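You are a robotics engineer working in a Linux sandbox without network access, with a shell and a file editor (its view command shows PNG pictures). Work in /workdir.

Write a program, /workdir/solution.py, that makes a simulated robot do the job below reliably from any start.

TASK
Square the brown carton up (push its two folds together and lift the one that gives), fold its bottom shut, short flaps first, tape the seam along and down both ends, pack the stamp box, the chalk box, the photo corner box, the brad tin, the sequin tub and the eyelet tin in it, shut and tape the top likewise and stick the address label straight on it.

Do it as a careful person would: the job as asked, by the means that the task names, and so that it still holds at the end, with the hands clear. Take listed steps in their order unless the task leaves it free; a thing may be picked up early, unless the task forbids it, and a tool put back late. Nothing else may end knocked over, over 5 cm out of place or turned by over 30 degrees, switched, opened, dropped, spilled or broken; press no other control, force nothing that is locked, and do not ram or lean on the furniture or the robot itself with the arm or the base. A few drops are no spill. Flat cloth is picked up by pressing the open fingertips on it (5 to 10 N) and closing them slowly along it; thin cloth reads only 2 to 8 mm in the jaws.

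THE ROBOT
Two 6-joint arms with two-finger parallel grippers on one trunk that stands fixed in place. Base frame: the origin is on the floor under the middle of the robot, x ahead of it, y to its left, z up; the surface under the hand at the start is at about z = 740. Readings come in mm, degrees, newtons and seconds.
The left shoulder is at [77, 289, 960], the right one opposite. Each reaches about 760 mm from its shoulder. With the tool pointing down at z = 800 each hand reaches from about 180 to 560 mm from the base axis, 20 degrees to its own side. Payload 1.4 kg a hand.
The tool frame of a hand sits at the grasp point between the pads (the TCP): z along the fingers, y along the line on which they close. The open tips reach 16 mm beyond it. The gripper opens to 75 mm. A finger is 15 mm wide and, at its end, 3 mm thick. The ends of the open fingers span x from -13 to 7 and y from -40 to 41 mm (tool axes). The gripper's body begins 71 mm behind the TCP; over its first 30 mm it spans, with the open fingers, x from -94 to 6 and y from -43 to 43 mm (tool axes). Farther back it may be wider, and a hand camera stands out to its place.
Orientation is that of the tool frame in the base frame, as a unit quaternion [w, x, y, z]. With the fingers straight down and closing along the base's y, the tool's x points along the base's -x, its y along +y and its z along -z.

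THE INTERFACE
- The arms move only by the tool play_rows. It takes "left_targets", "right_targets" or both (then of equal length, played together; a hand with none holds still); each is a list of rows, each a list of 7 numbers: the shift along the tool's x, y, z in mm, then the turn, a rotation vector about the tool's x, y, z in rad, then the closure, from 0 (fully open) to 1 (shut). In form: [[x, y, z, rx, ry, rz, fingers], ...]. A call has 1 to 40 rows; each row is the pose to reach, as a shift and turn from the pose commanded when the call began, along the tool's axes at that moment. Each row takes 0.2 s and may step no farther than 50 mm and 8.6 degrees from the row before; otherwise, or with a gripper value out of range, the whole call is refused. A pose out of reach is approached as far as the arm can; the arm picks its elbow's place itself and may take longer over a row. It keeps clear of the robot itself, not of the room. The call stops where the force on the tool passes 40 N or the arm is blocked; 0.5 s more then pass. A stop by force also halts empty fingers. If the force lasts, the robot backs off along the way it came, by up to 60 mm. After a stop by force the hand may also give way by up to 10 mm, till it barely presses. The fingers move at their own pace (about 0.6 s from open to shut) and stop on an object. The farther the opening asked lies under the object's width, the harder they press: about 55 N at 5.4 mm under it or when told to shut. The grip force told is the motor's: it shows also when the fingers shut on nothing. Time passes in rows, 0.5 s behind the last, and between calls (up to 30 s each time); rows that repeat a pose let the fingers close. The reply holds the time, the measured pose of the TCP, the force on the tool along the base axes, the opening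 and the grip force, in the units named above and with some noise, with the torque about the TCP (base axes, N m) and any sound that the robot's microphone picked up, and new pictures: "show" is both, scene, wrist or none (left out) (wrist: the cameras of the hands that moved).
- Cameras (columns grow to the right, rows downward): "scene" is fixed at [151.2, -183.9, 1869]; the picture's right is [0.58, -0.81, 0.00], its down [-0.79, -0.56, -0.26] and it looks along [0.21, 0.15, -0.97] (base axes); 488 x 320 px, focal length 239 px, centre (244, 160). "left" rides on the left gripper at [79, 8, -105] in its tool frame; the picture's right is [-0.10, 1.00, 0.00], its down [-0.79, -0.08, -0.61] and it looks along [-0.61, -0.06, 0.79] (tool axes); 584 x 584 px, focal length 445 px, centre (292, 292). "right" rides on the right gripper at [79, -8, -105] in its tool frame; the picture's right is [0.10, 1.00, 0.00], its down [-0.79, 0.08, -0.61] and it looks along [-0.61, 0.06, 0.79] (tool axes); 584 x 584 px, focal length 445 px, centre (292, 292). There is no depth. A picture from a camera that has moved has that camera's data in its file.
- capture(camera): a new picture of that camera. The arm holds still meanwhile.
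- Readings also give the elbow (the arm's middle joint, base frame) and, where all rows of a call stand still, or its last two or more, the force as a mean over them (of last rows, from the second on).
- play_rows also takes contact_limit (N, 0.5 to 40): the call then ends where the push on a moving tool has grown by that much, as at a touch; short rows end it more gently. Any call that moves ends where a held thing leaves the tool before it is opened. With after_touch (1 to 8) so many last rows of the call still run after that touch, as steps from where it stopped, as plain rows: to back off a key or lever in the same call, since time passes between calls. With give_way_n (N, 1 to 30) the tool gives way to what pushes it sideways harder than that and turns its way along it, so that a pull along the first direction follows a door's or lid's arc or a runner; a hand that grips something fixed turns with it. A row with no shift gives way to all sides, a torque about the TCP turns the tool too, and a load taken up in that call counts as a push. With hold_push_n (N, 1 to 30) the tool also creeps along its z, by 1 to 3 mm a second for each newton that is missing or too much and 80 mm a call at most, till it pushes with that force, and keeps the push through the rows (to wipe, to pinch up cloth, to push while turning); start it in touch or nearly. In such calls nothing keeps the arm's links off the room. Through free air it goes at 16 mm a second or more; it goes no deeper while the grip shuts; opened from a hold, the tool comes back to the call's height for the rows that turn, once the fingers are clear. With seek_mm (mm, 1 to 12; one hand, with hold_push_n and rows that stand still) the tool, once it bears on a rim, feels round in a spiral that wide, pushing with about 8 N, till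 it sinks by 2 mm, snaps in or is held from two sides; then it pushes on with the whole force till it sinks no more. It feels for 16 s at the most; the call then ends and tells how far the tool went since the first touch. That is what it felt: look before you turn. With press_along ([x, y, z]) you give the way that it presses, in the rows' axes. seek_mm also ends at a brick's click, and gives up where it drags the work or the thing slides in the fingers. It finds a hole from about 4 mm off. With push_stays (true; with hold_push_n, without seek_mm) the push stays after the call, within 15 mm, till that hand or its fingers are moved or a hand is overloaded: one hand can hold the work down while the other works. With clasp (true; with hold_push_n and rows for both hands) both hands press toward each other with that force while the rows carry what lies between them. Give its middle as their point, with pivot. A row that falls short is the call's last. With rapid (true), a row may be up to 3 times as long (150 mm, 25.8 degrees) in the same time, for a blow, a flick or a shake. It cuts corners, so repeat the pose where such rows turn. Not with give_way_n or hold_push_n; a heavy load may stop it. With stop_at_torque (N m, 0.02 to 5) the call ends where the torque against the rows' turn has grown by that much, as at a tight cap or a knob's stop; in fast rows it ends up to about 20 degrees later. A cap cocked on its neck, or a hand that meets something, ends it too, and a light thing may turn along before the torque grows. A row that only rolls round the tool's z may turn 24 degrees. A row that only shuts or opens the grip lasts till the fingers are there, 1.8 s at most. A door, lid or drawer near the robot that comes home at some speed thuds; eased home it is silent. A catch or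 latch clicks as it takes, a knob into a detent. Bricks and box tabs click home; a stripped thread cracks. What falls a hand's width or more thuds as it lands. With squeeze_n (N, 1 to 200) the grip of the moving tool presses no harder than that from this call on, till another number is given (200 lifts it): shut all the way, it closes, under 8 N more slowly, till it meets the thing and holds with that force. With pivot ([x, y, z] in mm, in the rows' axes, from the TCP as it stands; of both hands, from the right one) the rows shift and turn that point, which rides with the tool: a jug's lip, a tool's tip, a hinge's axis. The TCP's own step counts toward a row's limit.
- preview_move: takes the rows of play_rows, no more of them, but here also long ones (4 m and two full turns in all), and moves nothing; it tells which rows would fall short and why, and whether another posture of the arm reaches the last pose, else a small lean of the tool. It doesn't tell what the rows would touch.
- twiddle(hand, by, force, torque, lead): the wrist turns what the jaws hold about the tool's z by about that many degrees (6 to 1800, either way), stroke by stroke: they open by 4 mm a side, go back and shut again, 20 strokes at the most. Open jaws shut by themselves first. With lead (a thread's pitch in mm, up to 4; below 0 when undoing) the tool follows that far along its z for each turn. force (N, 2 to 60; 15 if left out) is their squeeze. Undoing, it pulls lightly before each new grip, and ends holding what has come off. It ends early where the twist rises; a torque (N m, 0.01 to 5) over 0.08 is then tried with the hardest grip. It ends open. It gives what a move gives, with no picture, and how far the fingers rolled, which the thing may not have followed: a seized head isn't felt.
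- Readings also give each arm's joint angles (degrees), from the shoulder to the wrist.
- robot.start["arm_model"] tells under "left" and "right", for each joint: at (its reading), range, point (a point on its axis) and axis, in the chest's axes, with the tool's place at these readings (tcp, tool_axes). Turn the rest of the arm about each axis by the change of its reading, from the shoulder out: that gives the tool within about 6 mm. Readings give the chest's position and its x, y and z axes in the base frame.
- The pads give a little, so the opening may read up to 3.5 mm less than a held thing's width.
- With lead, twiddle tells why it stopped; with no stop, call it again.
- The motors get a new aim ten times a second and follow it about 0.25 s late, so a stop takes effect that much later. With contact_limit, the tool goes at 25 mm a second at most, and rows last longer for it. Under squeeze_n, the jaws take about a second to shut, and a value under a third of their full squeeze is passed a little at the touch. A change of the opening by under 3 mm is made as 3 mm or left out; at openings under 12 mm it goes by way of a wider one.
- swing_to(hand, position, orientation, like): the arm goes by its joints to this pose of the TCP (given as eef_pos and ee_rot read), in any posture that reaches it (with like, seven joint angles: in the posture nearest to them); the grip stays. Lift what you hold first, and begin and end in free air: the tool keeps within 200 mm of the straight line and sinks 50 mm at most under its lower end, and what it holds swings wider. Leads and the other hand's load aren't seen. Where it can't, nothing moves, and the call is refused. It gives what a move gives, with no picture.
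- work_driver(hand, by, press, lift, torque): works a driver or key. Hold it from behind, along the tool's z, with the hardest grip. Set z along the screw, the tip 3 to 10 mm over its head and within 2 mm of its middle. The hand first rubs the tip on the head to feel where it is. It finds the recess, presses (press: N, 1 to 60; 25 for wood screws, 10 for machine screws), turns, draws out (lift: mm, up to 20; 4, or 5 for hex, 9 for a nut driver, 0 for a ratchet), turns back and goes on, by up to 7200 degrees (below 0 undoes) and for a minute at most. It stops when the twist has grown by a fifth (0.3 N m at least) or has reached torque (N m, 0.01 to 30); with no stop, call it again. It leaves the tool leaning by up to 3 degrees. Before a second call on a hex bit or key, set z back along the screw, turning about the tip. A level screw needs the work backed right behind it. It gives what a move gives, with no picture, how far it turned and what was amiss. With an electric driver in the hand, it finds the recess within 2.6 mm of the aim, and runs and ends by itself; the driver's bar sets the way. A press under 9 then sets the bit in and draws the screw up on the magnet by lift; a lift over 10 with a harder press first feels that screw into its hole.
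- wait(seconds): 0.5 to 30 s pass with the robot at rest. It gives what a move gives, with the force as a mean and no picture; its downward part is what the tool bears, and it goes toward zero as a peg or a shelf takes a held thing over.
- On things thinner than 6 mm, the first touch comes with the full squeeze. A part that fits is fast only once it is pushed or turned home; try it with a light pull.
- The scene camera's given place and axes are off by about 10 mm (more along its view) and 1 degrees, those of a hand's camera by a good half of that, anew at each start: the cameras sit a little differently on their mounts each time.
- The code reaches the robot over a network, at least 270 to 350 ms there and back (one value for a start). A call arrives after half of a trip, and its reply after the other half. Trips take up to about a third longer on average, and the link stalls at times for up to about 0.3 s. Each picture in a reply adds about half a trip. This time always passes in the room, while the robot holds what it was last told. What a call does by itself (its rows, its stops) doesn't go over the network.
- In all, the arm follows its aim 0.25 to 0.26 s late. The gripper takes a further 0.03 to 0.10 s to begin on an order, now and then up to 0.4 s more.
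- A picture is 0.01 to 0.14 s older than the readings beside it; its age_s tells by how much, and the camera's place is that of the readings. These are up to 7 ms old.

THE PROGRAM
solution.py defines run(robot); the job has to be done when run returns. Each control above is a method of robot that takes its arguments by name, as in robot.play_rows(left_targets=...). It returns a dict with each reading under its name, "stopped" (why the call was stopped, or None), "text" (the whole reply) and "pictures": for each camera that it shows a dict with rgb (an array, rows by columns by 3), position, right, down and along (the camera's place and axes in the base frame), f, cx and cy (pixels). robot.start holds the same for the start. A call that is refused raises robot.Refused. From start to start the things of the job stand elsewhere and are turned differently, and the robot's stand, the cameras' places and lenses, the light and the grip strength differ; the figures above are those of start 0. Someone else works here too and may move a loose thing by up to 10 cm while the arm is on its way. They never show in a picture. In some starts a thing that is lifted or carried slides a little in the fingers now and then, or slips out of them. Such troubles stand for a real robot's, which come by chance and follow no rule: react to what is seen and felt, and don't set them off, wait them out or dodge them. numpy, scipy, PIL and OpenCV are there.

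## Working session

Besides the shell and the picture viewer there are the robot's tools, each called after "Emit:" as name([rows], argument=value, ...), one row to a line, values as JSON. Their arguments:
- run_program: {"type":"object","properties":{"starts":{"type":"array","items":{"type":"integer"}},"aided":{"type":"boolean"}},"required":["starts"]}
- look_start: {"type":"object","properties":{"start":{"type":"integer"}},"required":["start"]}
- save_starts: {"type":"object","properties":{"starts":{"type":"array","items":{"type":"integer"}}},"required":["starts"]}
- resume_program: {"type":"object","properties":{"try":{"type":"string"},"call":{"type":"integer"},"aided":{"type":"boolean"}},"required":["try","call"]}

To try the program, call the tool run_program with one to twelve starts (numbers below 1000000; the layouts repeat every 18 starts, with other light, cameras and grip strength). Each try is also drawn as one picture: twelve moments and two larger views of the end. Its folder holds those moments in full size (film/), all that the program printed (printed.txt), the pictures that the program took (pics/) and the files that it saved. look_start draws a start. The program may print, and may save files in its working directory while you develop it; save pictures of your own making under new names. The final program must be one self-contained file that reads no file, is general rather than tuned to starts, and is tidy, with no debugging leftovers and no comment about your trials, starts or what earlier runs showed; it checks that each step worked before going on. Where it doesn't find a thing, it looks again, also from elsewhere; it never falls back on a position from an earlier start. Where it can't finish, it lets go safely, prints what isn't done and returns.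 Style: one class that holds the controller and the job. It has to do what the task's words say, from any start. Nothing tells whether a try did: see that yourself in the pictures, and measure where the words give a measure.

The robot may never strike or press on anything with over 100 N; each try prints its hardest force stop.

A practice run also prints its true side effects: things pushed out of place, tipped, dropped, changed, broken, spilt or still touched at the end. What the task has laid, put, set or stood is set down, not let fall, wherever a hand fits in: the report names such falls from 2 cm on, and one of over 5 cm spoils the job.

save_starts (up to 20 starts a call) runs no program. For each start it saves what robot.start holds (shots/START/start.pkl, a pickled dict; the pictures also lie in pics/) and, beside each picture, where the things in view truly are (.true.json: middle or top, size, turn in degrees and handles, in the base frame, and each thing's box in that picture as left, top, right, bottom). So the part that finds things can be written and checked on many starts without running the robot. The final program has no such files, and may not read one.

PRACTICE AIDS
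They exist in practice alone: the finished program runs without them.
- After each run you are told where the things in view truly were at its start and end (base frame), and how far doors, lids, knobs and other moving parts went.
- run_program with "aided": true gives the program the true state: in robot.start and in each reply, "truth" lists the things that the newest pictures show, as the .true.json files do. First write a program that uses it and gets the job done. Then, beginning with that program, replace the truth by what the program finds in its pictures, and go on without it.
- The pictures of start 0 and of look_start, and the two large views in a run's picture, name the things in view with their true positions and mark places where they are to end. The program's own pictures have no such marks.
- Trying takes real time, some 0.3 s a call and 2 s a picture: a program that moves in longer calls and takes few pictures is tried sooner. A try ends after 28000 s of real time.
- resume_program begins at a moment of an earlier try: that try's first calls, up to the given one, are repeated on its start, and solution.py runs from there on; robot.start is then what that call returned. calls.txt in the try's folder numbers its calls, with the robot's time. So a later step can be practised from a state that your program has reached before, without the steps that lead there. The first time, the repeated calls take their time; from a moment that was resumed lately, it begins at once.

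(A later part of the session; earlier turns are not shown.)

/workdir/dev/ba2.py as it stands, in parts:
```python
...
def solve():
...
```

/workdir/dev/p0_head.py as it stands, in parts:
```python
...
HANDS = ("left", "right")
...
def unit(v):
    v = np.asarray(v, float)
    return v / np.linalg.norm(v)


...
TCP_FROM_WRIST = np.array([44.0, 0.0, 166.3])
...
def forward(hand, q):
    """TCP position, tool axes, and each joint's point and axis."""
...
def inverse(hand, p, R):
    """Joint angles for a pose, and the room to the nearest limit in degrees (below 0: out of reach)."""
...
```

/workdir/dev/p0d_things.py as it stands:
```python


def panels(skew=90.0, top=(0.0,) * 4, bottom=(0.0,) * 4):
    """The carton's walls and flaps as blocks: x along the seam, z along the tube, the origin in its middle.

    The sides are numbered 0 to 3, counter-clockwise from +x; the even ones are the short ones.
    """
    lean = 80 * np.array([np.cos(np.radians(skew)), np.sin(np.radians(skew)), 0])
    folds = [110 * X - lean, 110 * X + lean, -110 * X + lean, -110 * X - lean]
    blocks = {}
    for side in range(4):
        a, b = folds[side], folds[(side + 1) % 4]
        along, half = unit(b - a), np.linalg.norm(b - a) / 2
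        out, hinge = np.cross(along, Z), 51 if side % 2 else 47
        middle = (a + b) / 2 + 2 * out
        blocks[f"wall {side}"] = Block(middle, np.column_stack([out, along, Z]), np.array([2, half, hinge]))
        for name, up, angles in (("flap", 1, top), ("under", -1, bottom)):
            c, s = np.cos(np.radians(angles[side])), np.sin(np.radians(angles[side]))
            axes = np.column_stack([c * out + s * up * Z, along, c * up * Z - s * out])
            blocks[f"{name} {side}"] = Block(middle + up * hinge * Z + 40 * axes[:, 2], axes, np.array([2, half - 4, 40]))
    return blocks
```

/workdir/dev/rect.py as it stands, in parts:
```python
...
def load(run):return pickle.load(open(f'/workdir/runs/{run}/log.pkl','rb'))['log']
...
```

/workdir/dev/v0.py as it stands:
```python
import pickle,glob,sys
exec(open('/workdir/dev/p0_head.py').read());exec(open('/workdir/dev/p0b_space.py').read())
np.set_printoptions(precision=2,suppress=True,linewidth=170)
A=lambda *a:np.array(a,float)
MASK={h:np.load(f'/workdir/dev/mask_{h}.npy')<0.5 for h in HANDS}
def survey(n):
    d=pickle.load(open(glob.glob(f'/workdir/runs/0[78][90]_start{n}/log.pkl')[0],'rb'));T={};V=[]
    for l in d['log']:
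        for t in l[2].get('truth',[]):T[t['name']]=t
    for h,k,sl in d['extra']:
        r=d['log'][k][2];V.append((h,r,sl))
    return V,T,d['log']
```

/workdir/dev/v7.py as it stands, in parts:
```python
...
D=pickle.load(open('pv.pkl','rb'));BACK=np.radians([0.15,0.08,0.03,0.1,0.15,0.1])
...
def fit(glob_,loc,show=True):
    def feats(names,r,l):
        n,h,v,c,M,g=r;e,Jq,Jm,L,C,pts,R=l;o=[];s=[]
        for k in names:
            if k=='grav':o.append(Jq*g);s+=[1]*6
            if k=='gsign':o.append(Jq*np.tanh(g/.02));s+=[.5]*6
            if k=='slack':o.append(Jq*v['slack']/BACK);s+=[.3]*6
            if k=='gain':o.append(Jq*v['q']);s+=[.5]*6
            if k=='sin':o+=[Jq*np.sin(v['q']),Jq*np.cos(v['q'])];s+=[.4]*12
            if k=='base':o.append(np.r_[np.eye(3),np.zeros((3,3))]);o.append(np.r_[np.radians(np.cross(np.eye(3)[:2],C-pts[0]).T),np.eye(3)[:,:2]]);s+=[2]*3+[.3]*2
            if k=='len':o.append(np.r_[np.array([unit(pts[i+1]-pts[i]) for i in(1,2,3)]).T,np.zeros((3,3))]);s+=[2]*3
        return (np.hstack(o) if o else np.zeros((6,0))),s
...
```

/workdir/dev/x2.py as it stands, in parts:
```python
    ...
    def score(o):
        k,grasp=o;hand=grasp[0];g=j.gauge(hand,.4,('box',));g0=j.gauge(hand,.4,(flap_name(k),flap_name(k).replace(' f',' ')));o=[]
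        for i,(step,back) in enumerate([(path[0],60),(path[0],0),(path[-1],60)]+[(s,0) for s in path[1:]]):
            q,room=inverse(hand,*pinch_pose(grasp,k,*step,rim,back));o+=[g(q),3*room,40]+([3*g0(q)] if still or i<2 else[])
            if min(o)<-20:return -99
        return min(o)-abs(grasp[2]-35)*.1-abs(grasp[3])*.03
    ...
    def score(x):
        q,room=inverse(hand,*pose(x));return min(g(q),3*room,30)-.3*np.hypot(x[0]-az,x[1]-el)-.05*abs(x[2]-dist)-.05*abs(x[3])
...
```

```bash
cd /workdir/dev; python3 - <<'E'
s=open('v7.py').read()
s=s.replace("            if k=='len':","""            if k=='bxyz':o.append(np.r_[np.eye(3),np.zeros((3,3))]);s+=[4]*3
            if k=='btilt':o.append(np.r_[np.radians(np.cross(np.eye(3)[:2],C-pts[0]).T),np.eye(3)[:,:2]]);s+=[1]*2
            if k[:2]=='ax':
                i=int(k[2]);a=Jq[3:,i];b1=unit(np.cross(a,Jq[3:,i-1] if i not in(2,3) else pts[i]-pts[i-1]));b=np.array([b1,np.cross(a,b1)]);o.append(np.r_[np.radians(np.cross(b,C-pts[i]).T),b.T]);s+=[.5]*2
            if k=='len':""")
open('v7.py','w').write(s)
E
cat > v8.py <<'E'
__name__='x';exec(open('v7.py').read())
G=['slack','grav']
for l in(['bxyz'],['btilt'],['bxyz','btilt'],['bxyz','btilt','len'],['bxyz','btilt','slack'],['bxyz','btilt','sin'],['bxyz','btilt','gain'],['bxyz','btilt','grav'],['bxyz','btilt','ax1','ax2','ax3','ax4','ax5']):fit(G,l)
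fit(G+['gsign'],['bxyz','btilt']);fit(G+['len','ax1','ax2','ax3','ax4','ax5'],['bxyz','btilt'])
x,rv=fit(G,['bxyz','btilt']);print(x.round(1));print(x.std(0),x.mean(0))
E
python3 v8.py | cut -c1-200
```

```text
['slack', 'grav'] ['bxyz'] rms/view median 2.87 corrected 3.41 [ 0.17 -0.03 -0.04  0.07  0.19  0.2   0.    0.11  0.13  0.27 -0.22  0.66]
['slack', 'grav'] ['btilt'] rms/view median 4.1 corrected 4.79 [0.15 0.02 0.   0.14 0.16 0.14 0.   0.1  0.03 0.52 0.58 0.52]
['slack', 'grav'] ['bxyz', 'btilt'] rms/view median 1.81 corrected 2.22 [ 0.12  0.09  0.04  0.2   0.19  0.13  0.    0.1  -0.01  0.43  0.55  1.55]
['slack', 'grav'] ['bxyz', 'btilt', 'len'] rms/view median 1.53 corrected 1.98 [ 0.12  0.09  0.05  0.2   0.2   0.12  0.    0.11 -0.04  0.47  0.55  1.75]
['slack', 'grav'] ['bxyz', 'btilt', 'slack'] rms/view median 1.45 corrected 2.01 [ 0.1   0.08  0.04  0.19  0.17  0.11  0.    0.11 -0.04  0.45  0.54  2.15]
['slack', 'grav'] ['bxyz', 'btilt', 'sin'] rms/view median 1.1 corrected 1.6 [0.2  0.09 0.03 0.15 0.24 0.09 0.   0.1  0.04 0.3  0.25 1.6 ]
['slack', 'grav'] ['bxyz', 'btilt', 'gain'] rms/view median 1.37 corrected 1.9 [0.12 0.12 0.1  0.18 0.19 0.1  0.   0.09 0.02 0.34 0.52 1.98]
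['slack', 'grav'] ['bxyz', 'btilt', 'grav'] rms/view median 1.55 corrected 2.03 [ 0.11  0.1   0.05  0.2   0.19  0.12  0.    0.1  -0.03  0.4   0.52  1.52]
['slack', 'grav'] ['bxyz', 'btilt', 'ax1', 'ax2', 'ax3', 'ax4', 'ax5'] rms/view median 1.17 corrected 1.72 [ 0.11  0.07 -0.01  0.14  0.23  0.1   0.    0.11  0.02  0.39  0.32  1.03]
['slack', 'grav', 'gsign'] ['bxyz', 'btilt'] rms/view median 1.66 corrected 2.05 [ 0.11  0.09  0.07  0.12  0.26  0.16  0.    0.02 -0.09  0.27  0.42  0.33  0.    0.51  0.6   0.11 -0.07  0.14]
['slack', 'grav', 'len', 'ax1', 'ax2', 'ax3', 'ax4', 'ax5'] ['bxyz', 'btilt'] rms/view median 1.74 corrected 2.16 [ 0.13  0.07  0.05  0.18  0.21  0.13  0.    0.1   0.    0.4   0.47  0.48 -0.58  1.99 -
['slack', 'grav'] ['bxyz', 'btilt'] rms/view median 1.81 corrected 2.22 [ 0.12  0.09  0.04  0.2   0.19  0.13  0.    0.1  -0.01  0.43  0.55  1.55]
[[ -0.   -0.6   0.   -3.1   0.8   1.8   0.2   1.5   3.6  -0.2   0.1   0.4 -14.3  -3.9  -5.   -0.3  -1.2]
 [  0.6  -0.9   0.6  -2.6  -1.3   0.1  -5.7  -1.1  -1.2   0.3  -0.4  -0.1  -6.9  -0.4  -1.5   0.2  -0.5]
 [ -0.3  -0.1   0.2   1.2   0.9   1.7  -0.6  -0.7  -8.4  -0.2  -0.3   0.    5.2  -1.8  -2.7  -0.3  -1. ]
 [  0.3  -0.4   0.7   2.3  -0.9   3.3   2.4  -3.2   9.7   0.5  -0.2   0.2  12.1  -1.3  -2.8   0.1  -0.9]
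 [ -0.5   0.3   0.8  -0.6   1.3   0.8   3.5   1.   -1.8   0.7   0.3   0.2   1.4  -0.1   0.2  -0.4  -1.2]
 [  0.3  -0.3   0.3   3.6  -1.3  -1.6  -0.4   1.9  -1.6   0.2   0.1  -0.1  14.2   3.5  -3.1  -0.1  -0.9]
 [  0.4  -0.5   0.3  -2.2  -1.9   2.9   1.5  -5.3   4.9  -0.3  -0.5   0.   -7.3  -0.1  -2.3  -0.1  -0.9]
 [  0.3  -0.8   0.6  -0.5  -0.4   3.5   3.4  -2.3   0.5   0.3  -0.2   0.3   1.2  -2.1  -1.3   0.1  -0.5]
 [ -0.1  -0.1  -0.    2.1  -0.2   3.6   1.    0.9  -7.5  -0.5   0.1   0.6   9.2  -0.7  -2.9  -0.2  -1. ]
 [  0.5  -0.    0.7   0.2  -1.9  -0.6   4.5  -2.4   3.2   0.    0.1  -0.2   3.7   0.9  -0.4   0.2  -1.2]
 [ -0.   -0.   -0.2   0.1  -0.1  -0.1  -0.8  -7.2  -0.8   0.4   0.1   0.1   0.2   0.5  -3.5  -0.2  -1.1]
 [  0.2  -1.1   0.2  -1.5   0.3   1.7   0.1  -6.   -0.6  -0.2  -0.5  -0.1  -4.1  -3.2  -1.1   0.1  -0. ]
 [  0.2   0.1  -0.4   1.8  -0.9   1.2   2.6  -3.3 -11.2  -0.2  -0.2  -0.1   5.2   0.9  -4.9  -0.1  -1.2]
 [ -0.3  -0.4   0.6   2.2   1.4  -0.6   3.9  -1.6  -4.    0.5   0.2  -0.1  11.   -1.2  -5.5  -0.1  -1.3]
 [  0.6   0.1  -0.1   1.8  -2.5  -4.9   0.4   0.4  10.4   0.1   0.4  -0.5   7.4   6.6   0.1   0.1  -0.6]
 [ -0.4   0.9  -0.1   2.1   2.1   2.2  -0.9   5.9  -1.    0.3  -0.5  -0.    8.3  -5.5  -1.   -0.1  -1.5]
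 [  0.2   0.9   0.1   1.9  -1.4   0.7   3.    0.5  11.3   0.2  -0.4  -0.3   8.3   2.7  -2.3   0.1  -1.6]
 [  0.3  -0.    0.3  -0.1  -0.1  -2.9  -1.    6.5   2.5  -0.2   0.2  -0.3   1.7   1.4  -1.5   0.1  -1.2]
 [  0.3  -0.4  -0.3   0.1  -1.3   0.6   2.    3.7 -11.5   0.1  -0.4  -0.3  -1.2   1.6  -1.7   0.   -0.5]
 [ -0.6  -0.3   0.8   2.4   2.3  -1.    5.5  -0.4   9.9   0.4  -0.2  -0.5  12.9  -1.7  -1.3  -0.1  -0.7]]
[0.36 0.5  0.36 1.84 1.34 2.13 2.47 3.51 6.67 0.31 0.29 0.27 7.34 2.63 1.58 0.15 0.38] [ 0.09 -0.19  0.25  0.56 -0.26  0.62  1.23 -0.57  0.31  0.11 -0.11 -0.04  3.41 -0.19 -2.22 -0.05 -0.96]
```

```bash
cd /workdir/dev; python3 - <<'E'
s=open('v7.py').read()
s=s.replace("            if k=='len':","""            if k=='tcp':o.append(np.r_[np.radians(np.cross(Jq[3:].T,pts[4]+R@TCP_FROM_WRIST-pts).T)[:,3:],np.zeros((3,3))]);s+=[2]*3
            if k=='off':o.append(Jq);s+=[1]*6
            if k=='len':""",1)
open('v7.py','w').write(s)
E
cat > v8.py <<'E'
__name__='x';exec(open('v7.py').read())
G=['slack','grav']
fit(G+['btilt'],['bxyz']);fit(G+['btilt','bxyz','len'],['bxyz']);fit(G+['btilt','bxyz'],['tcp']);fit(G+['btilt','bxyz'],['tcp','bxyz']);fit(G+['btilt','bxyz','sin'],['bxyz'])
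x,rv=fit(G+['btilt'],['bxyz'])
for k in range(20):
    h=HANDS[k%2];log=survey(k//2)[2];r=log[0][2];w,a,b,c=r[h+'_ee_rot'];q=inverse(h,r[h+'_eef_pos'],Rotation.from_quat([a,b,c,w]).as_matrix())[0]
    print(x[k,:6].round(1),x[k,12:].round(1),(forward(h,q)[0]-forward(h,q+np.radians(x[k,:6]))[0]).round(1),np.round(r[h+'_eef_pos']))
E
python3 v8.py | cut -c1-260
```

```text
['slack', 'grav', 'btilt'] ['bxyz'] rms/view median 2.11 corrected 2.53 [ 0.12  0.1   0.04  0.2   0.19  0.14  0.    0.1  -0.02  0.38  0.4   1.86 -0.03 -0.96]
['slack', 'grav', 'btilt', 'bxyz', 'len'] ['bxyz'] rms/view median 2.0 corrected 2.41 [ 0.13  0.1   0.05  0.2   0.21  0.15  0.    0.1  -0.03  0.3   0.32  2.31 -0.03 -0.98  3.19 -0.29 -3.71 -0.56  1.05 -1.23]
['slack', 'grav', 'btilt', 'bxyz'] ['tcp'] rms/view median 3.57 corrected 4.23 [ 0.11  0.04  0.01  0.18  0.17  0.16  0.    0.1   0.07  0.31  0.29  1.28  0.03 -0.86  5.42 -0.23 -2.96]
['slack', 'grav', 'btilt', 'bxyz'] ['tcp', 'bxyz'] rms/view median 2.13 corrected 2.63 [ 0.12  0.1   0.05  0.22  0.2   0.14  0.    0.1  -0.04  0.38  0.31  2.02 -0.01 -0.93  3.68 -0.29 -3.53]
['slack', 'grav', 'btilt', 'bxyz', 'sin'] ['bxyz'] rms/view median 1.92 corrected 2.31 [ 0.14  0.11  0.07  0.14  0.21  0.13  0.    0.01  0.02  0.29  0.39  2.59 -0.   -0.99  3.3  -0.41 -3.15  0.11  0.6   0.12  0.57 -0.01 -0.06 -0.02  0.51  0.05  0.66  0.14
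 -0.  ]
['slack', 'grav', 'btilt'] ['bxyz'] rms/view median 2.11 corrected 2.53 [ 0.12  0.1   0.04  0.2   0.19  0.14  0.    0.1  -0.02  0.38  0.4   1.86 -0.03 -0.96]
[-0.1 -1.   0.2 -3.1  0.8  1.8] [-13.3  -4.1  -4.3] [-11.    3.4  -2.6] [315. 108. 983.]
[ 0.8 -0.7  0.3 -2.4 -1.3  0.4] [-7.6 -1.4 -3.6] [-6.9 -5.  -0.2] [ 305. -134.  954.]
[-0.4 -0.3  0.2  1.3  0.9  1.6] [ 5.2 -1.7 -2.7] [ 3.9 -6.  -1.1] [273.  26. 956.]
[ 0.4 -0.4  0.7  2.3 -0.8  3.3] [11.9 -1.4 -3.1] [12.9 -1.8 -1.3] [ 339. -302.  953.]
[-0.5 -0.2  0.9 -0.5  1.3  0.7] [ 2.1 -0.5  0.3] [ 0.9 -2.2  3.1] [275.  27. 956.]
[ 0.3 -0.1  0.3  3.6 -1.3 -1.6] [13.8  3.2 -3.6] [15.5  6.6 -2.4] [ 307. -248. 1023.]
[ 0.3 -0.4  0.3 -2.1 -1.9  2.9] [-7.5  0.  -3.1] [-3.1  5.9 -1.3] [272.  38. 983.]
[ 0.3 -0.4  0.5 -0.5 -0.4  3.6] [-0.3 -1.9 -2.4] [ 0.3 -3.1  0.4] [ 344. -258.  954.]
[-0.1 -0.2  0.1  2.1 -0.2  3.6] [ 9.2 -1.  -3.1] [ 8.3 -6.4 -2.2] [310. 126. 996.]
[ 0.5 -0.4  0.8  0.2 -1.9 -0.7] [4.1 1.2 0.8] [2.6 5.3 1.8] [ 312. -116.  955.]
[-0.  -0.1 -0.   0.1 -0.2 -0.1] [ 0.5  0.4 -2.9] [-0.1  0.7 -0.8] [289. 414. 952.]
[ 0.3  0.  -0.5 -1.3  0.3  1.9] [-7.3 -2.6 -3.3] [-7.1  2.4 -0.8] [ 222. -502.  951.]
[ 0.2 -0.1 -0.3  1.8 -0.9  1.2] [ 5.6  0.8 -4.5] [ 6.  -3.8 -3.2] [258.  93. 995.]
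[-0.4 -0.6  0.8  2.1  1.4 -0.7] [11.7 -1.2 -4.8] [12.4  0.9 -1.5] [ 322. -233.  981.]
[ 0.6  0.6 -0.2  1.7 -2.5 -4.9] [ 6.1  6.7 -0.8] [ 6.6  4.2 -0.3] [ 306.  129. 1002.]
[-0.4  0.4  0.1  2.1  2.1  2.2] [10.2 -5.8 -1. ] [9.8 0.1 0. ] [ 313. -113.  955.]
[ 0.3  0.4  0.5  1.8 -1.4  0.9] [ 9.5  2.6 -0.4] [ 9.2 -3.5  1.6] [309. 118. 954.]
[ 0.3 -0.2  0.4 -0.1 -0.1 -2.9] [ 2.1  1.5 -1. ] [1.4 1.6 0.5] [ 322. -232. 1004.]
[ 0.2 -0.  -0.3  0.1 -1.3  0.5] [-2.   1.7 -3.8] [ 0.9  2.1 -2.4] [269.  38. 955.]
[-0.6  0.   0.7  2.4  2.2 -1. ] [12.  -1.8 -2.3] [13.1 -0.4  0.2] [ 320. -235.  993.]
```

```bash
cd /workdir/dev; python3 - <<'E'
s=open('v7.py').read()
s=s.replace("            if k=='len':","""            if k=='lever':
                P=pts[4]+R@TCP_FROM_WRIST;o.append((Jq*np.sum(np.cross(P-pts,-Z)*Jq[3:].T,axis=1)/1000)[:,1:]);s+=[3]*5
            if k=='lever2':
                P=pts[4]+R@(TCP_FROM_WRIST+A(-20,0,-90));o.append((Jq*np.sum(np.cross(P-pts,-Z)*Jq[3:].T,axis=1)/1000)[:,1:]);s+=[3]*5
            if k=='elbow':o.append(Jq[:,1:2]*np.sin(v['q'][1]));s+=[1]
            if k=='len':""",1)
open('v7.py','w').write(s)
E
cat > v8.py <<'E'
__name__='x';exec(open('v7.py').read())
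fit(['slack','btilt'],['bxyz']);fit(['slack','lever','btilt'],['bxyz']);fit(['slack','lever2','elbow','btilt'],['bxyz']);fit(['slack','lever2'],['bxyz','btilt']);fit(['slack','lever2','btilt'],['bxyz','btilt'])
x,rv=fit(['slack','lever2','btilt'],['bxyz'])
def r(y):
    o=[]
    for k in range(20):
        h=HANDS[k%2];q=np.radians(y[:6])*([-1,1,1,1,-1,-1] if h=='left' else 1);o.append(x[k,12:]+forward(h,q+np.radians(x[k,:6]))[0]-forward(h,q)[0]-y[6:]*A(1,1 if k%2 else -1,1))
    return np.array(o)
y=least_squares(lambda y:np.r_[r(y).ravel(),(y[:6]-A(0,10,0,80,0,0))/30],A(0,10,0,80,0,0,0,0,0)).x;print(y,r(y).std(0),forward('right',np.radians(y[:6]))[0])
y=A(0,10,0,80,0,0,0,0,0);print(r(y).std(0),r(y).mean(0))
L=[]
for k in range(20):
    h=HANDS[k%2];d=D[k//2];c,M=d['mount'][h];y=x[k,6:12];C=c+M@y[:3];t=d['tips'][h]@(M@cv2.Rodrigues(np.radians(y[3:]))[0]).T;L.append((C+t*((14.5-C[2])/t[:,2:]))[:,:2].ravel())
L=np.array(L);print(L[::2].mean(0),L[::2].std(0),L[1::2].mean(0),L[1::2].std(0),x.std(0))
E
python3 v8.py | cut -c1-260
```

```text
['slack', 'btilt'] ['bxyz'] rms/view median 3.02 corrected 3.55 [ 0.18  0.15  0.13  0.19  0.27  0.14 -0.02 -1.13]
['slack', 'lever', 'btilt'] ['bxyz'] rms/view median 2.2 corrected 2.64 [ 0.12  0.09  0.05  0.2   0.2   0.11  2.72 -2.21  2.57  1.13  3.73 -0.03 -0.9 ]
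['slack', 'lever2', 'elbow', 'btilt'] ['bxyz'] rms/view median 2.1 corrected 2.51 [ 0.12  0.11  0.04  0.18  0.2   0.14  0.14  0.16  3.68  2.33  5.43  0.84 -0.03 -0.92]
['slack', 'lever2'] ['bxyz', 'btilt'] rms/view median 1.71 corrected 2.13 [ 0.12  0.07  0.04  0.19  0.2   0.11  3.11 -1.58  3.84  3.48  3.62]
['slack', 'lever2', 'btilt'] ['bxyz', 'btilt'] rms/view median 1.71 corrected 2.11 [ 0.12  0.07  0.04  0.2   0.2   0.11  3.09 -1.6   3.95  3.78  3.6  -0.05 -0.88]
['slack', 'lever2', 'btilt'] ['bxyz'] rms/view median 2.17 corrected 2.6 [ 0.12  0.09  0.04  0.19  0.2   0.12  2.9  -1.61  3.32  2.51  4.84 -0.03 -0.9 ]
[ -2.26  30.37 -10.19  67.15   9.57  -0.59  -1.37   0.18  -1.35] [0.88 0.67 0.64] [ 432.06 -287.49  919.69]
[0.94 0.99 1.01] [-1.53 -0.06 -1.88]
[  5.58 -38.38   5.16  39.45] [0.75 0.82 0.73 0.74] [  4.77 -39.37   5.16  38.9 ] [0.99 0.64 1.02 0.85] [0.39 0.37 0.39 1.78 1.33 2.14 2.38 3.72 6.64 0.32 0.28 0.28 7.55 2.61 1.59]
```

```bash
mkdir -p /workdir/src && cd /workdir/src && cat > a_geometry.py <<'E'
"""Erects, packs, tapes and labels a carton with two soft arms."""
from collections import namedtuple
from functools import lru_cache
from itertools import product

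import cv2
import numpy as np
from scipy import ndimage
from scipy.spatial.distance import cdist
from scipy.spatial.transform import Rotation

# Lengths are in mm, forces in N and angles in degrees; only the joints' angles are in rad.
HANDS = ("left", "right")
OTHER = {"left": "right", "right": "left"}
SIDE = {"left": 1, "right": -1}
X, Y, Z = np.eye(3)
TABLE = 740.0


def vec(*values):
    return np.array(values, float)


def unit(v):
    return v / np.linalg.norm(v)


def cross(a, b):
    return a[..., [1, 2, 0]] * b[..., [2, 0, 1]] - a[..., [2, 0, 1]] * b[..., [1, 2, 0]]


def sin(degrees):
    return np.sin(np.radians(degrees))


def cos(degrees):
    return np.cos(np.radians(degrees))


def heading(degrees):
    return vec(cos(degrees), sin(degrees), 0)


def wrap(degrees, period=360.0):
    return (degrees + period / 2) % period - period / 2


def turn(axis, degrees=1.0):
    """The rotation about an axis, by the axis' length times the angle."""
    return cv2.Rodrigues(np.radians(axis * degrees))[0]


def rotvec(R):
    return Rotation.from_matrix(R).as_rotvec()


def angle_between(Ra, Rb):
    return np.degrees(np.linalg.norm(rotvec(Ra @ Rb.T)))


def frame(z, x):
    """Axes with the given z and an x as near as can be to the one given."""
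    z = unit(z)
    x = unit(x - z * (x @ z))
    return np.column_stack([x, cross(z, x), z])


def down(yaw=0.0, tilt=0.0, side=0.0):
    """Fingers down, then swung left by side, forward by tilt and turned by yaw."""
    return turn(Z, yaw) @ turn(-Y, tilt) @ turn(X, side) @ np.diag([-1.0, 1.0, -1.0])


def climb(score, start, spread, random, rounds=12, size=30):
    """The best parameters that a shrinking cloud of random tries finds, and their score."""
    best = middle = np.array(start, float)
    top, spread = score(best), np.array(spread, float)
    for _ in range(rounds):
        tries = middle + spread * random.standard_normal((size, len(best)))
        scores = np.array([score(t) for t in tries])
        elite = tries[np.argsort(-scores)[:size // 5]]
        if scores.max() > top:
            best, top = elite[0], scores.max()
        spread = 0.5 * spread + 0.425 * np.sqrt(((elite - middle) ** 2).mean(axis=0))
        middle = (elite.sum(axis=0) + best) / (len(elite) + 1)
    return best, top


def settle(misses, start, leeway, scales):
    """Parameters that shrink the misses, with ever less regard for far ones, each within its leeway of the start."""
    x = start = np.array(start, float)
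    stiffness = 1 / np.array(leeway, float) ** 2
    for scale in scales:
        miss = misses(x)
        slopes = np.array([(misses(x + 0.01 * step) - miss) / 0.01 for step in np.eye(len(x))])
        weighted = slopes / (1 + (miss / scale) ** 2) ** 2
        x = x - np.linalg.solve(weighted @ slopes.T + np.diag(stiffness), weighted @ miss + stiffness * (x - start))
    return x


# ------------------------------------------------------------------------ the arms

# An arm stands on a base with axes of its own, and its joints truly stand off their readings by zero.
# The joints are the base's yaw, three pitches, and the wrist's yaw and roll.
Arm = namedtuple("Arm", "base axes zero")
RATED = {hand: Arm(vec(60, 300 * SIDE[hand], 960), np.eye(3), np.zeros(6)) for hand in HANDS}
SHOULDER_OUT, UPPER_ARM, FOREARM, WRIST_LINK = 20.0, 264.0, vec(245, 60), 74.0
TCP_FROM_WRIST = vec(44, 0, 166.3)
JOINT_RANGE = np.radians([[-148, 148], [-88, 118], [-88, 85], [-88, 88], [-88, 88], [-118, 118]])
TOOL_AT_ZERO = np.column_stack([-Z, Y, X])
FINGERTIP = vec(0, 0, 16)


def spin(axis, rad):
    c, s = np.cos(rad), np.sin(rad)
    i, j = (axis + 1) % 3, (axis + 2) % 3
    R = np.eye(3)
    R[i, i] = R[j, j] = c
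    R[j, i], R[i, j] = s, -s
    return R


def forward(arm, q):
    """The TCP's position, the tool's axes, and each joint's point and axis."""
    q = q + arm.zero
    R1 = arm.axes @ spin(2, q[0])
    R2, R3, R4 = (R1 @ spin(1, pitch) for pitch in np.cumsum(q[1:4]))
    R5 = R4 @ spin(2, q[4])
    R = R5 @ spin(0, q[5]) @ TOOL_AT_ZERO
    shoulder = arm.base + R1[:, 0] * SHOULDER_OUT
    elbow = shoulder + R2[:, 2] * UPPER_ARM
    bend = elbow + R3[:, ::2] @ FOREARM
    wrist = bend + R4[:, 0] * WRIST_LINK
    points = np.array([arm.base, shoulder, elbow, bend, wrist, wrist])
    axes = np.array([R1[:, 2], R1[:, 1], R1[:, 1], R1[:, 1], R4[:, 2], R5[:, 0]])
    return wrist + R @ TCP_FROM_WRIST, R, points, axes


def joint_room(q):
    return np.degrees(min((q - JOINT_RANGE[:, 0]).min(), (JOINT_RANGE[:, 1] - q).min()))


def inverse(arm, p, R):
    """Joint angles for a pose, and the room to the nearest limit in degrees (below 0: out of reach)."""
    w = (p - R @ TCP_FROM_WRIST - arm.base) @ arm.axes
    bearing = np.arctan2(w[1], w[0])
    local = spin(2, -bearing) @ arm.axes.T @ R @ TOOL_AT_ZERO.T
    yaw = np.arcsin(min(1.0, max(-1.0, local[1, 0])))
    pitch = (np.arctan2(-local[2, 0], local[0, 0]) + np.pi / 2) % (2 * np.pi) - np.pi / 2
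    roll = np.arctan2(-local[1, 2], local[1, 1])
    out = np.hypot(w[0], w[1]) - SHOULDER_OUT - WRIST_LINK * np.cos(pitch)
    up = w[2] + WRIST_LINK * np.sin(pitch)
    fore, span = np.hypot(*FOREARM), np.hypot(out, up)
    bend = np.arccos(min(1.0, max(-1.0, (span ** 2 - UPPER_ARM ** 2 - fore ** 2) / (2 * UPPER_ARM * fore))))
    shoulder = np.arctan2(out, up) - np.arctan2(fore * np.sin(bend), UPPER_ARM + fore * np.cos(bend))
    elbow = bend - np.arctan2(*FOREARM)
    q = vec(bearing, shoulder, elbow, pitch - shoulder - elbow, yaw, roll) - arm.zero
    return q, min(joint_room(q), (UPPER_ARM + fore - 4 - span) / 2)


def torques(arm, q, point, force):
    """What a force at a point of the tool does to the joints, in N mm."""
    p, R, points, axes = forward(arm, q)
    return (cross(p + R @ point - points, force) * axes).sum(axis=1)


def tip_at(point, R):
    """The TCP's position that puts the shut fingertips at a point."""
    return point - R @ FINGERTIP


# ---------------------------------------------------------------------- free space

# A solid that the arms keep clear of: its middle, its axes and half of its size along them.
Block = namedtuple("Block", "centre axes half")
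ROBOT_BLOCKS = [Block(vec(0, 0, 860), np.eye(3), vec(155, 420, 32)), Block(vec(0, 0, 1300), np.eye(3), vec(45, 45, 500))]
CUBE = np.array(list(product((-1.0, 1.0), repeat=3)))
NO_BALLS = np.zeros((0, 4))


def corners(block):
    return block.centre + (CUBE * block.half) @ block.axes.T


def stacked(blocks):
    return Block(*(np.array(field) for field in zip(*blocks)))


def moved(balls, p, R):
    return np.column_stack([p + balls[:, :3] @ R.T, balls[:, 3]])


@lru_cache(maxsize=None)
def hand_balls(grip):
    """The gripper as balls (x, y, z, radius) in the tool frame."""
    finger = [(1, 0, 11, 5), (-5, 1, -3, 8), (-4, 2, -22, 10), (-24, 2, -22, 10), (-6, 6, -42, 12),
              (-30, 6, -42, 12), (-52, 7, -48, 11)] + [(x, 16, -62, 9) for x in (-87, -66, -45, -24, -2)]
    balls = [(x, side * (37.5 * (1 - grip) + out), z, r) for side in (-1, 1) for x, out, z, r in finger]
    balls += [(x, y, -78, 15) for x in (-8, -44, -80) for y in (-28, 0, 28)] + [(-80, 0, -103, 15)]
    balls += [(-44, 0, z, 30) for z in (-105, -135, -166)] + [(x, 0, -123, 8) for x in (5, 25, 45, 65)]
    return np.array(balls + [(86, 8, -118, 15), (86, -8, -118, 15)], float)


def arm_balls(arm, q, tool_balls):
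    """Balls in the base frame that stand for an arm and what its tool carries."""
    p, R, points, axes = forward(arm, q)
    _, shoulder, elbow, bend, wrist, _ = points
    fore = bend - elbow
    knee = elbow + FOREARM[1] * (FOREARM[1] * fore + FOREARM[0] * cross(fore, axes[2])) / (fore @ fore)
    centres = np.vstack([wrist + 40 * axes[4], wrist + 75 * axes[4], (wrist + bend) / 2,
                         knee + np.outer(np.arange(7) / 6, bend - knee),
                         shoulder + np.outer((0.4, 0.6, 0.8, 1.0), elbow - shoulder)])
    return np.vstack([moved(tool_balls, p, R), np.column_stack([centres, [31] * 2 + [35] * 12])])


def gap_to_blocks(balls, blocks):
    """The least distance between the balls and the stacked blocks; below 0 where they overlap."""
    out = np.abs((balls[:, :3] - blocks.centre[:, None]) @ blocks.axes) - blocks.half[:, None]
    distance = np.sqrt((np.maximum(out, 0) ** 2).sum(axis=2)) + np.minimum(out.max(axis=2), 0)
    return (distance - balls[:, 3]).min()


def gap_between(a, b):
    return (cdist(a[:, :3], b[:, :3]) - a[:, 3:] - b[:, 3]).min()


E
sed -n '/^def find_way/,/^    return None/p' ../dev/p0b_space.py >> a_geometry.py
cat > b_sight.py <<'E'


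# --------------------------------------------------------------------------- sight

# A hand camera's picture, with the arm's joint angles, the lens (f, cx, cy) and the other arm as balls.
View = namedtuple("View", "hand q rgb lens other")


def rays_of(view, pixels):
    """Unit rays in the camera's axes through pixels (column, row)."""
    f, cx, cy = view.lens
    rays = np.column_stack([(pixels - [cx - 0.5, cy - 0.5]) / f, np.ones(len(pixels))])
    return rays / np.linalg.norm(rays, axis=1)[:, None]


def outside(rays, eye, parts):
    """The angle (rad) by which each ray from the eye passes outside of the convex parts; below 0 where it hits one."""
    least = np.ones(len(rays))
    for part in parts:
        seen = part - eye
        seen /= np.linalg.norm(seen, axis=1)[:, None]
        x, y, z = middle = seen.mean(axis=0)
        flat = seen @ [[y, x * z], [-x, y * z], [0, -x * x - y * y]] / np.maximum(seen @ middle, 0.02)[:, None]
        ring = cv2.convexHull(flat.astype(np.float32), returnPoints=False)[:, 0]
        normals = cross(seen[np.roll(ring, -1)], seen[ring])
        normals /= np.linalg.norm(normals, axis=1)[:, None] + 1e-12
        least = np.minimum(least, (normals @ rays.T).max(axis=0))
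    return least


def tints(rgb):
    """Red and blue against green, in hundredths of a logarithm, and the brightness of the strongest channel."""
    smooth = cv2.GaussianBlur(rgb.astype(np.float32), (0, 0), 1.2) + 0.5
    red, blue = (100 * np.log(smooth[..., c] / smooth[..., 1]) for c in (0, 2))
    return red, blue, smooth.max(axis=2)


def border(rgb, mask, clear, count, random):
    """Pixels on a mask's border, each moved to where the colour changes fastest."""
    v, u = np.nonzero(mask & ~ndimage.binary_erosion(mask) & ndimage.binary_erosion(clear, iterations=5))
    some = random.permutation(len(u))[:count]
    u, v = u[some], v[some]
    soft = cv2.GaussianBlur(mask.astype(np.float32), (0, 0), 2.5)
    normals = np.column_stack([soft[v, u - 1] - soft[v, u + 1], soft[v - 1, u] - soft[v + 1, u]])
    normals /= np.linalg.norm(normals, axis=1)[:, None] + 1e-9
    steps = np.arange(-3, 4.6, 0.5)
    line = [v[:, None] + steps * normals[:, 1:], u[:, None] + steps * normals[:, :1]]
    smooth = cv2.GaussianBlur(rgb.astype(np.float32), (0, 0), 0.9)
    colours = np.stack([ndimage.map_coordinates(smooth[..., c], line, order=1) for c in range(3)])
    change = np.linalg.norm(colours[..., 2:] - colours[..., :-2], axis=0)
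    weight = np.maximum(change - 0.6 * change.max(axis=1, keepdims=True), 1e-9)
    return np.column_stack([u, v]) + (weight @ steps[1:-1] / weight.sum(axis=1))[:, None] * normals
E
cat > ../dev/w0.py <<'E'
import pickle,glob,sys,time
for f in('a_geometry','b_sight'):exec(open(f'/workdir/src/{f}.py').read())
np.set_printoptions(precision=2,suppress=True,linewidth=170)
A=vec
exec(open('/workdir/dev/p0d_things.py').read())
def survey(n):
    d=pickle.load(open(glob.glob(f'/workdir/runs/0[78][90]_start{n}/log.pkl')[0],'rb'));T={};V=[]
    for l in d['log']:
        for t in l[2].get('truth',[]):T[t['name']]=t
    for h,k,sl in d['extra']:V.append((h,d['log'][k][2],sl))
    return V,T,d['log']
OLD=np.radians([0.15,0.08,0.03,0.1,0.15,0.1]);NEW=np.radians([0.12,0.1,0.04,0.19,0.2,0.13])
def flex(h,q):
    t=torques(RATED[h],q,A(-20,0,-90),-8*Z);return np.radians(np.r_[0,.9*np.sin(q[1]),0,.44*t[3:]/1000])
def getviews(n):
    V,T,log=survey(n);views=[];mount={}
    def Q(r,h):
        w,x,y,z=r[h+'_ee_rot'];R=Rotation.from_quat([x,y,z,w]).as_matrix();t=A(*r[h+'_eef_pos']);return t,R,inverse(RATED[h],t,R)[0]
    for h,r,sl in V:
        p=r['pictures'][h];t,R,q=Q(r,h);mount[h]=(R.T@(A(*p['position'])-t),R.T@np.column_stack([p['right'],p['down'],p['along']]));o=OTHER[h]
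        views.append(View(h,q+sl/OLD*NEW+flex(h,q),p['rgb'],(p['f'],p['cx'],p['cy']),arm_balls(RATED[o],Q(r,o)[2],hand_balls(0))))
    return views,mount,T
E
cat > ../dev/w1.py <<'E'
exec(open('w0.py').read());rnd=np.random.default_rng(0)
def cuboid(*s):return np.array(list(product(*s)),float)
def placed(parts,x,y,yaw):R=turn(Z,yaw);return [p@R.T+[x,y,0] for p in parts]
B=panels(2);Q=np.array([[0,0,1],[-1,0,0],[0,1,0.]])
h2=lambda *keys:np.vstack([corners(B[k])@Q.T+[0,0,747.8] for k in keys])
FLAT=[h2(*[f'wall {i}' for i in range(4)])]+[h2(f'flap {i}',f'under {i}') for i in range(4)];MAT=[cuboid((-159.5,159.5),(-219.7,219.7),(740,741))]
TIPS=A((5.2,-39,14.5),(5.2,39,14.5));REF=np.radians([0,30,-10,68,0,0])
def calibrate(views,mount):
    blind={};tips={};cast={};P=[];G=[];K=[]
    for hand in HANDS:
        own=[v for v in views if v.hand==hand]
        peak=np.sort([cv2.GaussianBlur(v.rgb[...,0].astype('f4'),(0,0),1) for v in own],0)[-2];level=np.median(peak[:200])
        m=ndimage.binary_opening(peak<.56*level);lab=ndimage.label(m)[0];m=np.isin(lab,lab[-60:][m[-60:]]);t=[]
        for x0,x1 in((90,292),(292,494)):
            v,u=np.nonzero(m[:,x0:x1]);k=v<v.min()+5;t.append((u[k].mean()+x0,v[k].mean()))
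        tips[hand]=rays_of(own[0],np.array(t));blind[hand]=ndimage.binary_dilation(m,iterations=3)
        r,b,br=np.array([tints(v.rgb) for v in own]).transpose(1,0,2,3);k=(r<-35)&(b<-5)&(br>50);cast[hand]=A(np.median(r[k])+61,np.median(b[k])+15.5)
    def rig(h,y):
        zero=np.radians(y[:6]);arm=Arm(RATED[h].base,np.eye(3),zero);shift=forward(RATED[h],REF)[0]-forward(arm,REF)[0]+A(-1.4,0,-1.4)+y[6:9]
        c,M=mount[h];return Arm(arm.base+shift,turn(A(y[9],y[10]-.9,0)),zero),(c+M@y[11:14],M@turn(y[14:17]))
    def cam(v,rigs):
        arm,(c,M)=rigs[v.hand];p,R=forward(arm,v.q)[:2];return p+R@c,R@M
    rigs={h:rig(h,np.zeros(17)) for h in HANDS}
    for v in views:
        r,b,br=tints(v.rgb);r=r-cast[v.hand][0];b=b-cast[v.hand][1];clear=~blind[v.hand]
        green=(r<-25)&(b>-32)&(b<0)&(br>25);card=(np.hypot(r-16,b+27)<8)&(br>45)
        green=ndimage.binary_opening(ndimage.binary_closing(green,iterations=3),iterations=2)
        lit=ndimage.binary_dilation(green&(br>.62*np.median(br[green])),iterations=7) if green.any() else green
        P.append(rays_of(v,border(v.rgb,green,clear&lit,150,rnd)));C,M=cam(v,rigs)
        for L,m in((G,green&clear),(K,card&clear)):
            d=rays_of(v,np.argwhere(m[::6,::6])[:,::-1]*6.)@M.T;d=d[d[:,2]<-.3];L.append((C+d*((745-C[2])/d[:,2:]))[:,:2])
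    x=np.zeros(40);G,K=np.vstack(G),np.vstack(K);mid=lambda Q:np.percentile(Q,[3,97],axis=0).mean(0)
    x[34:36]=mid(G);K=K[np.linalg.norm(K-x[34:36],axis=1)<260];x[37:39]=mid(K)
    x[39]=min(range(-44,45,2),key=lambda a:np.prod(np.ptp(np.percentile(K@turn(Z,a)[:2,:2],[2,98],axis=0),axis=0)))
    def misses(x):
        mat,flat=placed(MAT,*x[34:37]),placed(FLAT,*x[37:]);o=[];rigs={h:rig(h,x[17*i:17*i+17]) for i,h in enumerate(HANDS)}
        for v,a in zip(views,P):
            C,M=cam(v,rigs);r=a@M.T;o.append(445*np.maximum(outside(r,C,mat),-outside(r,C,flat)))
        for h in HANDS:
            c,M=rigs[h][1];d=(TIPS-c)@M;o+=[110*(d/np.linalg.norm(d,axis=1)[:,None]-tips[h])[:,:2].ravel()]*WT
        return np.concatenate(o)
    sd=np.r_[np.tile([.4,.4,.4,1.8,1.5,2.1,.9,.7,.7,.15,.35,2.5,3.7,6.6,.3,.3,.3],2),99,99,YAW,99,99,30]/SG
    x=settle(misses,x,sd,(80,60,40,25,15,10,6,4,3,2,1.5,1.5));return x,misses(x),{h:rig(h,x[17*i:17*i+17]) for i,h in enumerate(HANDS)},blind,cast
WT=16;SG=2.5;YAW=.5
MATS=[(375,40),(325,-10),(325,-10),(375,40),(475,90),(425,-60),(425,40),(475,90),(475,40),(375,-10)]
if __name__=='__main__':
  for n in range(10):
    t0=time.time();views,mount,T=getviews(n);views=[v for i,v in enumerate(views) if i%8!=2];x,r,rigs,blind,cast=calibrate(views,mount)
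    t=T['brown carton left wall'];ax=t['axis'];yaw=np.degrees(np.arctan2(-ax[1],-ax[0]));tr=A(*t['centre'][:2])-110*(turn(Z,yaw)@Y)[:2]
    print(n,f"{time.time()-t0:.0f}s inl {np.mean(np.abs(r)<1.5):.2f} med {np.median(np.abs(r)):.2f}",'mat',(x[34:36]-MATS[n]).round(1),x[36].round(1),'flat',(x[37:39]-tr).round(1),(x[39]-yaw).round(1),'tip',np.abs(r[-8*WT:]).max().round(1),x[:6].round(1),x[17:23].round(1))
    pickle.dump((x,{h:(tuple(a),m) for h,(a,m) in rigs.items()},blind,cast),open(f'/tmp/cal{n}.pkl','wb'))
E
cd ../dev; python3 w1.py
```

```text
0 3s inl 0.91 med 0.28 mat [-1.6  0.4] -0.2 flat [-1.1 -0.5] 0.1 tip 0.8 [-0.1 -0.4 -0.1 -2.9  0.8  2.2] [ 0.4 -0.4  0.3 -2.4 -1.4  0.1]
1 3s inl 0.95 med 0.33 mat [-1.4 -0.7] -0.1 flat [-1.2 -1.1] 0.0 tip 0.3 [-0.5  0.1  0.1  1.2  0.9  1.6] [ 0.4 -0.1  0.1  2.8 -0.9  3.6]
2 3s inl 0.85 med 0.34 mat [-0.8 -0.3] 0.2 flat [-0.2 -1.1] 0.3 tip 1.0 [-0.3  0.3  0.5 -0.3  1.3  0.7] [ 0.6 -0.1  0.   4.  -1.3 -1.6]
3 3s inl 0.96 med 0.31 mat [-2.6 -0.2] -0.0 flat [-1.4 -1.6] 0.1 tip 0.6 [ 0.4 -0.1  0.2 -2.2 -1.9  3.4] [ 0.3  0.   0.3 -0.5 -0.5  3.8]
4 3s inl 0.94 med 0.24 mat [-2.2  0.2] -0.0 flat [-0.8 -0.8] 0.3 tip 0.4 [-0.1  0.2  0.3  1.8 -0.3  4.1] [ 0.6  0.   0.3  0.8 -1.9 -0.6]
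5 3s inl 0.87 med 0.43 mat [-1.1 -0.2] 0.0 flat [-0.8 -0.8] -0.1 tip 0.8 [ 0.1  0.3 -0.3  0.2 -0.1  0. ] [-0.  -0.2  0.1 -1.8  0.3  1.6]
6 3s inl 0.93 med 0.42 mat [-1.3 -0.5] -0.0 flat [-0.7 -1.5] 0.1 tip 0.5 [ 0.1  0.1 -0.1  1.6 -0.9  1.4] [-0.3 -0.3  0.3  2.6  1.4 -0.7]
7 3s inl 0.95 med 0.35 mat [-2.5 -0.4] -0.0 flat [-1.4 -1.3] -0.1 tip 1.3 [ 0.5  0.3 -0.1  2.  -2.5 -5.3] [-0.4  0.6 -0.2  2.5  2.1  2.2]
8 3s inl 0.94 med 0.32 mat [-2.1 -0.7] -0.1 flat [-2.1 -1.2] -0.3 tip 1.6 [ 0.1  0.3  0.6  1.9 -1.5  1. ] [ 0.3  0.2  0.   0.2 -0.1 -3.3]
9 3s inl 0.92 med 0.29 mat [-1.1 -0.5] -0.1 flat [-0.8 -0.9] -0.0 tip 0.7 [ 0.3 -0.  -0.3  0.1 -1.4  0.7] [-0.5 -0.1 -0.1  3.4  2.2 -1.1]
```

```bash
cd /workdir/dev; cat > w2.py <<'E'
__name__='x';exec(open('w1.py').read())
def setup(n):
    views,mount,T=getviews(n);views=[v for i,v in enumerate(views) if i%8!=2];x,rigs,blind,cast=pickle.load(open(f'/tmp/cal{n}.pkl','rb'))
    def cam(v):
        arm,(c,M)=rigs[v.hand];p,R=forward(Arm(*arm),v.q)[:2];return p+R@c,R@M
    return views,T,cam,blind,cast,x
GRID=np.argwhere(np.ones((292,292)))[:,::-1]*2.
if len(sys.argv)>1 and sys.argv[1]=='stat':
  S={}
  for n in range(10):
    views,T,cam,blind,cast,x=setup(n)
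    for v in views:
        C,M=cam(v);rays=rays_of(v,GRID)@M.T;r,b,br=(a[::2,::2].ravel() for a in tints(v.rgb));ok=~blind[v.hand][::2,::2].ravel();r=r-cast[v.hand][0];b=b-cast[v.hand][1]
        wood=np.percentile(br[ok],80)
        for name in('stamp box','chalk box','photo corner box','brad tin','sequin tub','eyelet tin','label feeder','address label','red tape gun'):
            if name not in T:continue
            t=T[name];h=A(*t['size'])/2-3;h[2]=max(h[2],.1);c=A(*t['centre'])
            if 'tin' in name or 'tub' in name:h[:2]*=.72
            if 'gun' in name:c=A(*t['handles'][0]);h=A(40,10,10)
            if (c-C)@M[:,2]<.7*np.linalg.norm(c-C):continue
            k=ok&(outside(rays,C,[corners(Block(c,turn(Z,t['yaw']),h))])<0);S.setdefault(name,[]).append(np.c_[r[k],b[k],br[k],br[k]/wood])
  for name,L in S.items():
    a=np.vstack(L);k=np.hypot(a[:,0],a[:,1])>22 if 'label' not in name else (a[:,3]<.45 if 'feeder' in name else a[:,3]>.6);print(name,len(a),k.mean().round(2),*np.percentile(a[k],[5,25,50,75,95],axis=0).T.round(1))
elif len(sys.argv)>1:
  ims=[]
  for n in map(int,sys.argv[1:]):
    views,T,cam,blind,cast,x=setup(n);xx,yy=np.meshgrid(np.arange(900,50,-3),np.arange(850,-800,-3),indexing='ij');P=np.stack([xx,yy,0*xx+741],-1);L=[]
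    for v in views:
        C,M=cam(v);d=(P-C)@M;u=(d[...,:2]/np.maximum(d[...,2:],1)*445.3+291.5).astype('f4');im=cv2.remap(v.rgb.astype('f4')/np.exp([cast[v.hand][0]/100,0,cast[v.hand][1]/100]).astype('f4'),u,None,1,borderValue=(np.nan,)*3)
        im[cv2.remap(blind[v.hand].astype('u1'),u,None,0)>0]=np.nan;L.append(im)
    import warnings;warnings.simplefilter('ignore');ims.append(np.nan_to_num(np.nanmedian(L,0))[...,::-1].clip(0,255).astype('u1'))
  cv2.imwrite('/workdir/v/a.png',np.vstack([np.hstack(ims[:2]),np.hstack(ims[2:])]))
E
python3 w2.py stat; python3 w2.py 1 5 7 8
```

```text
stamp box 58547 0.52 [-70.9 -60.4 -46.  -32.  -15.1] [26.1 49.1 59.8 67.1 72.9] [ 73.9 110.  158.5 209.6 233.1] [0.4 0.6 0.8 1.  1.1]
chalk box 51298 0.49 [ 7.9 27.3 33.5 35.9 38.7] [28.7 60.4 70.3 77.  80.8] [ 78.7 116.9 151.4 178.7 206.6] [0.4 0.6 0.8 0.9 1. ]
photo corner box 37536 0.54 [-63.  -58.  -51.9 -39.7 -21.9] [-68.2 -64.  -61.  -50.  -19.6] [ 71.5 104.3 135.1 168.6 212.5] [0.4 0.5 0.7 0.8 1. ]
brad tin 11025 0.4 [19.5 39.3 48.6 52.9 57.2] [-106.6  -91.8  -78.4  -57.5  -20.8] [117.7 151.5 182.5 213.6 245. ] [0.6 0.8 1.  1.1 1.2]
sequin tub 14463 0.6 [22.  38.7 44.9 47.7 50.3] [ 9.6 17.3 20.  22.  25.1] [115.2 150.  175.1 207.6 245.8] [0.6 0.8 0.9 1.  1.2]
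label feeder 90424 0.53 [-13.  -10.9  -8.   -4.9   2.4] [-7.6  4.4  9.  12.3 14. ] [28.6 43.4 52.9 62.6 79.9] [0.2 0.2 0.3 0.3 0.4]
address label 34439 1.0 [-9.3 -6.  -5.1 -4.5 -1.6] [3.3 4.3 5.1 7.3 9.9] [140.2 172.6 196.1 222.  251.2] [0.8 1.  1.1 1.2 1.3]
eyelet tin 5390 0.66 [-5.2  6.5 19.9 22.5 31.9] [-121.9 -114.4  -98.6  -67.2  -25. ] [144.1 180.9 212.4 246.  254.6] [0.7 0.8 0.9 1.  1.1]
red tape gun 31176 1.0 [ 55.6  79.   92.1  99.2 105. ] [-28.3 -19.2  -8.4  -3.9   1.6] [ 84.3 133.4 178.6 203.7 246.8] [0.4 0.6 0.8 0.9 1.1]
```

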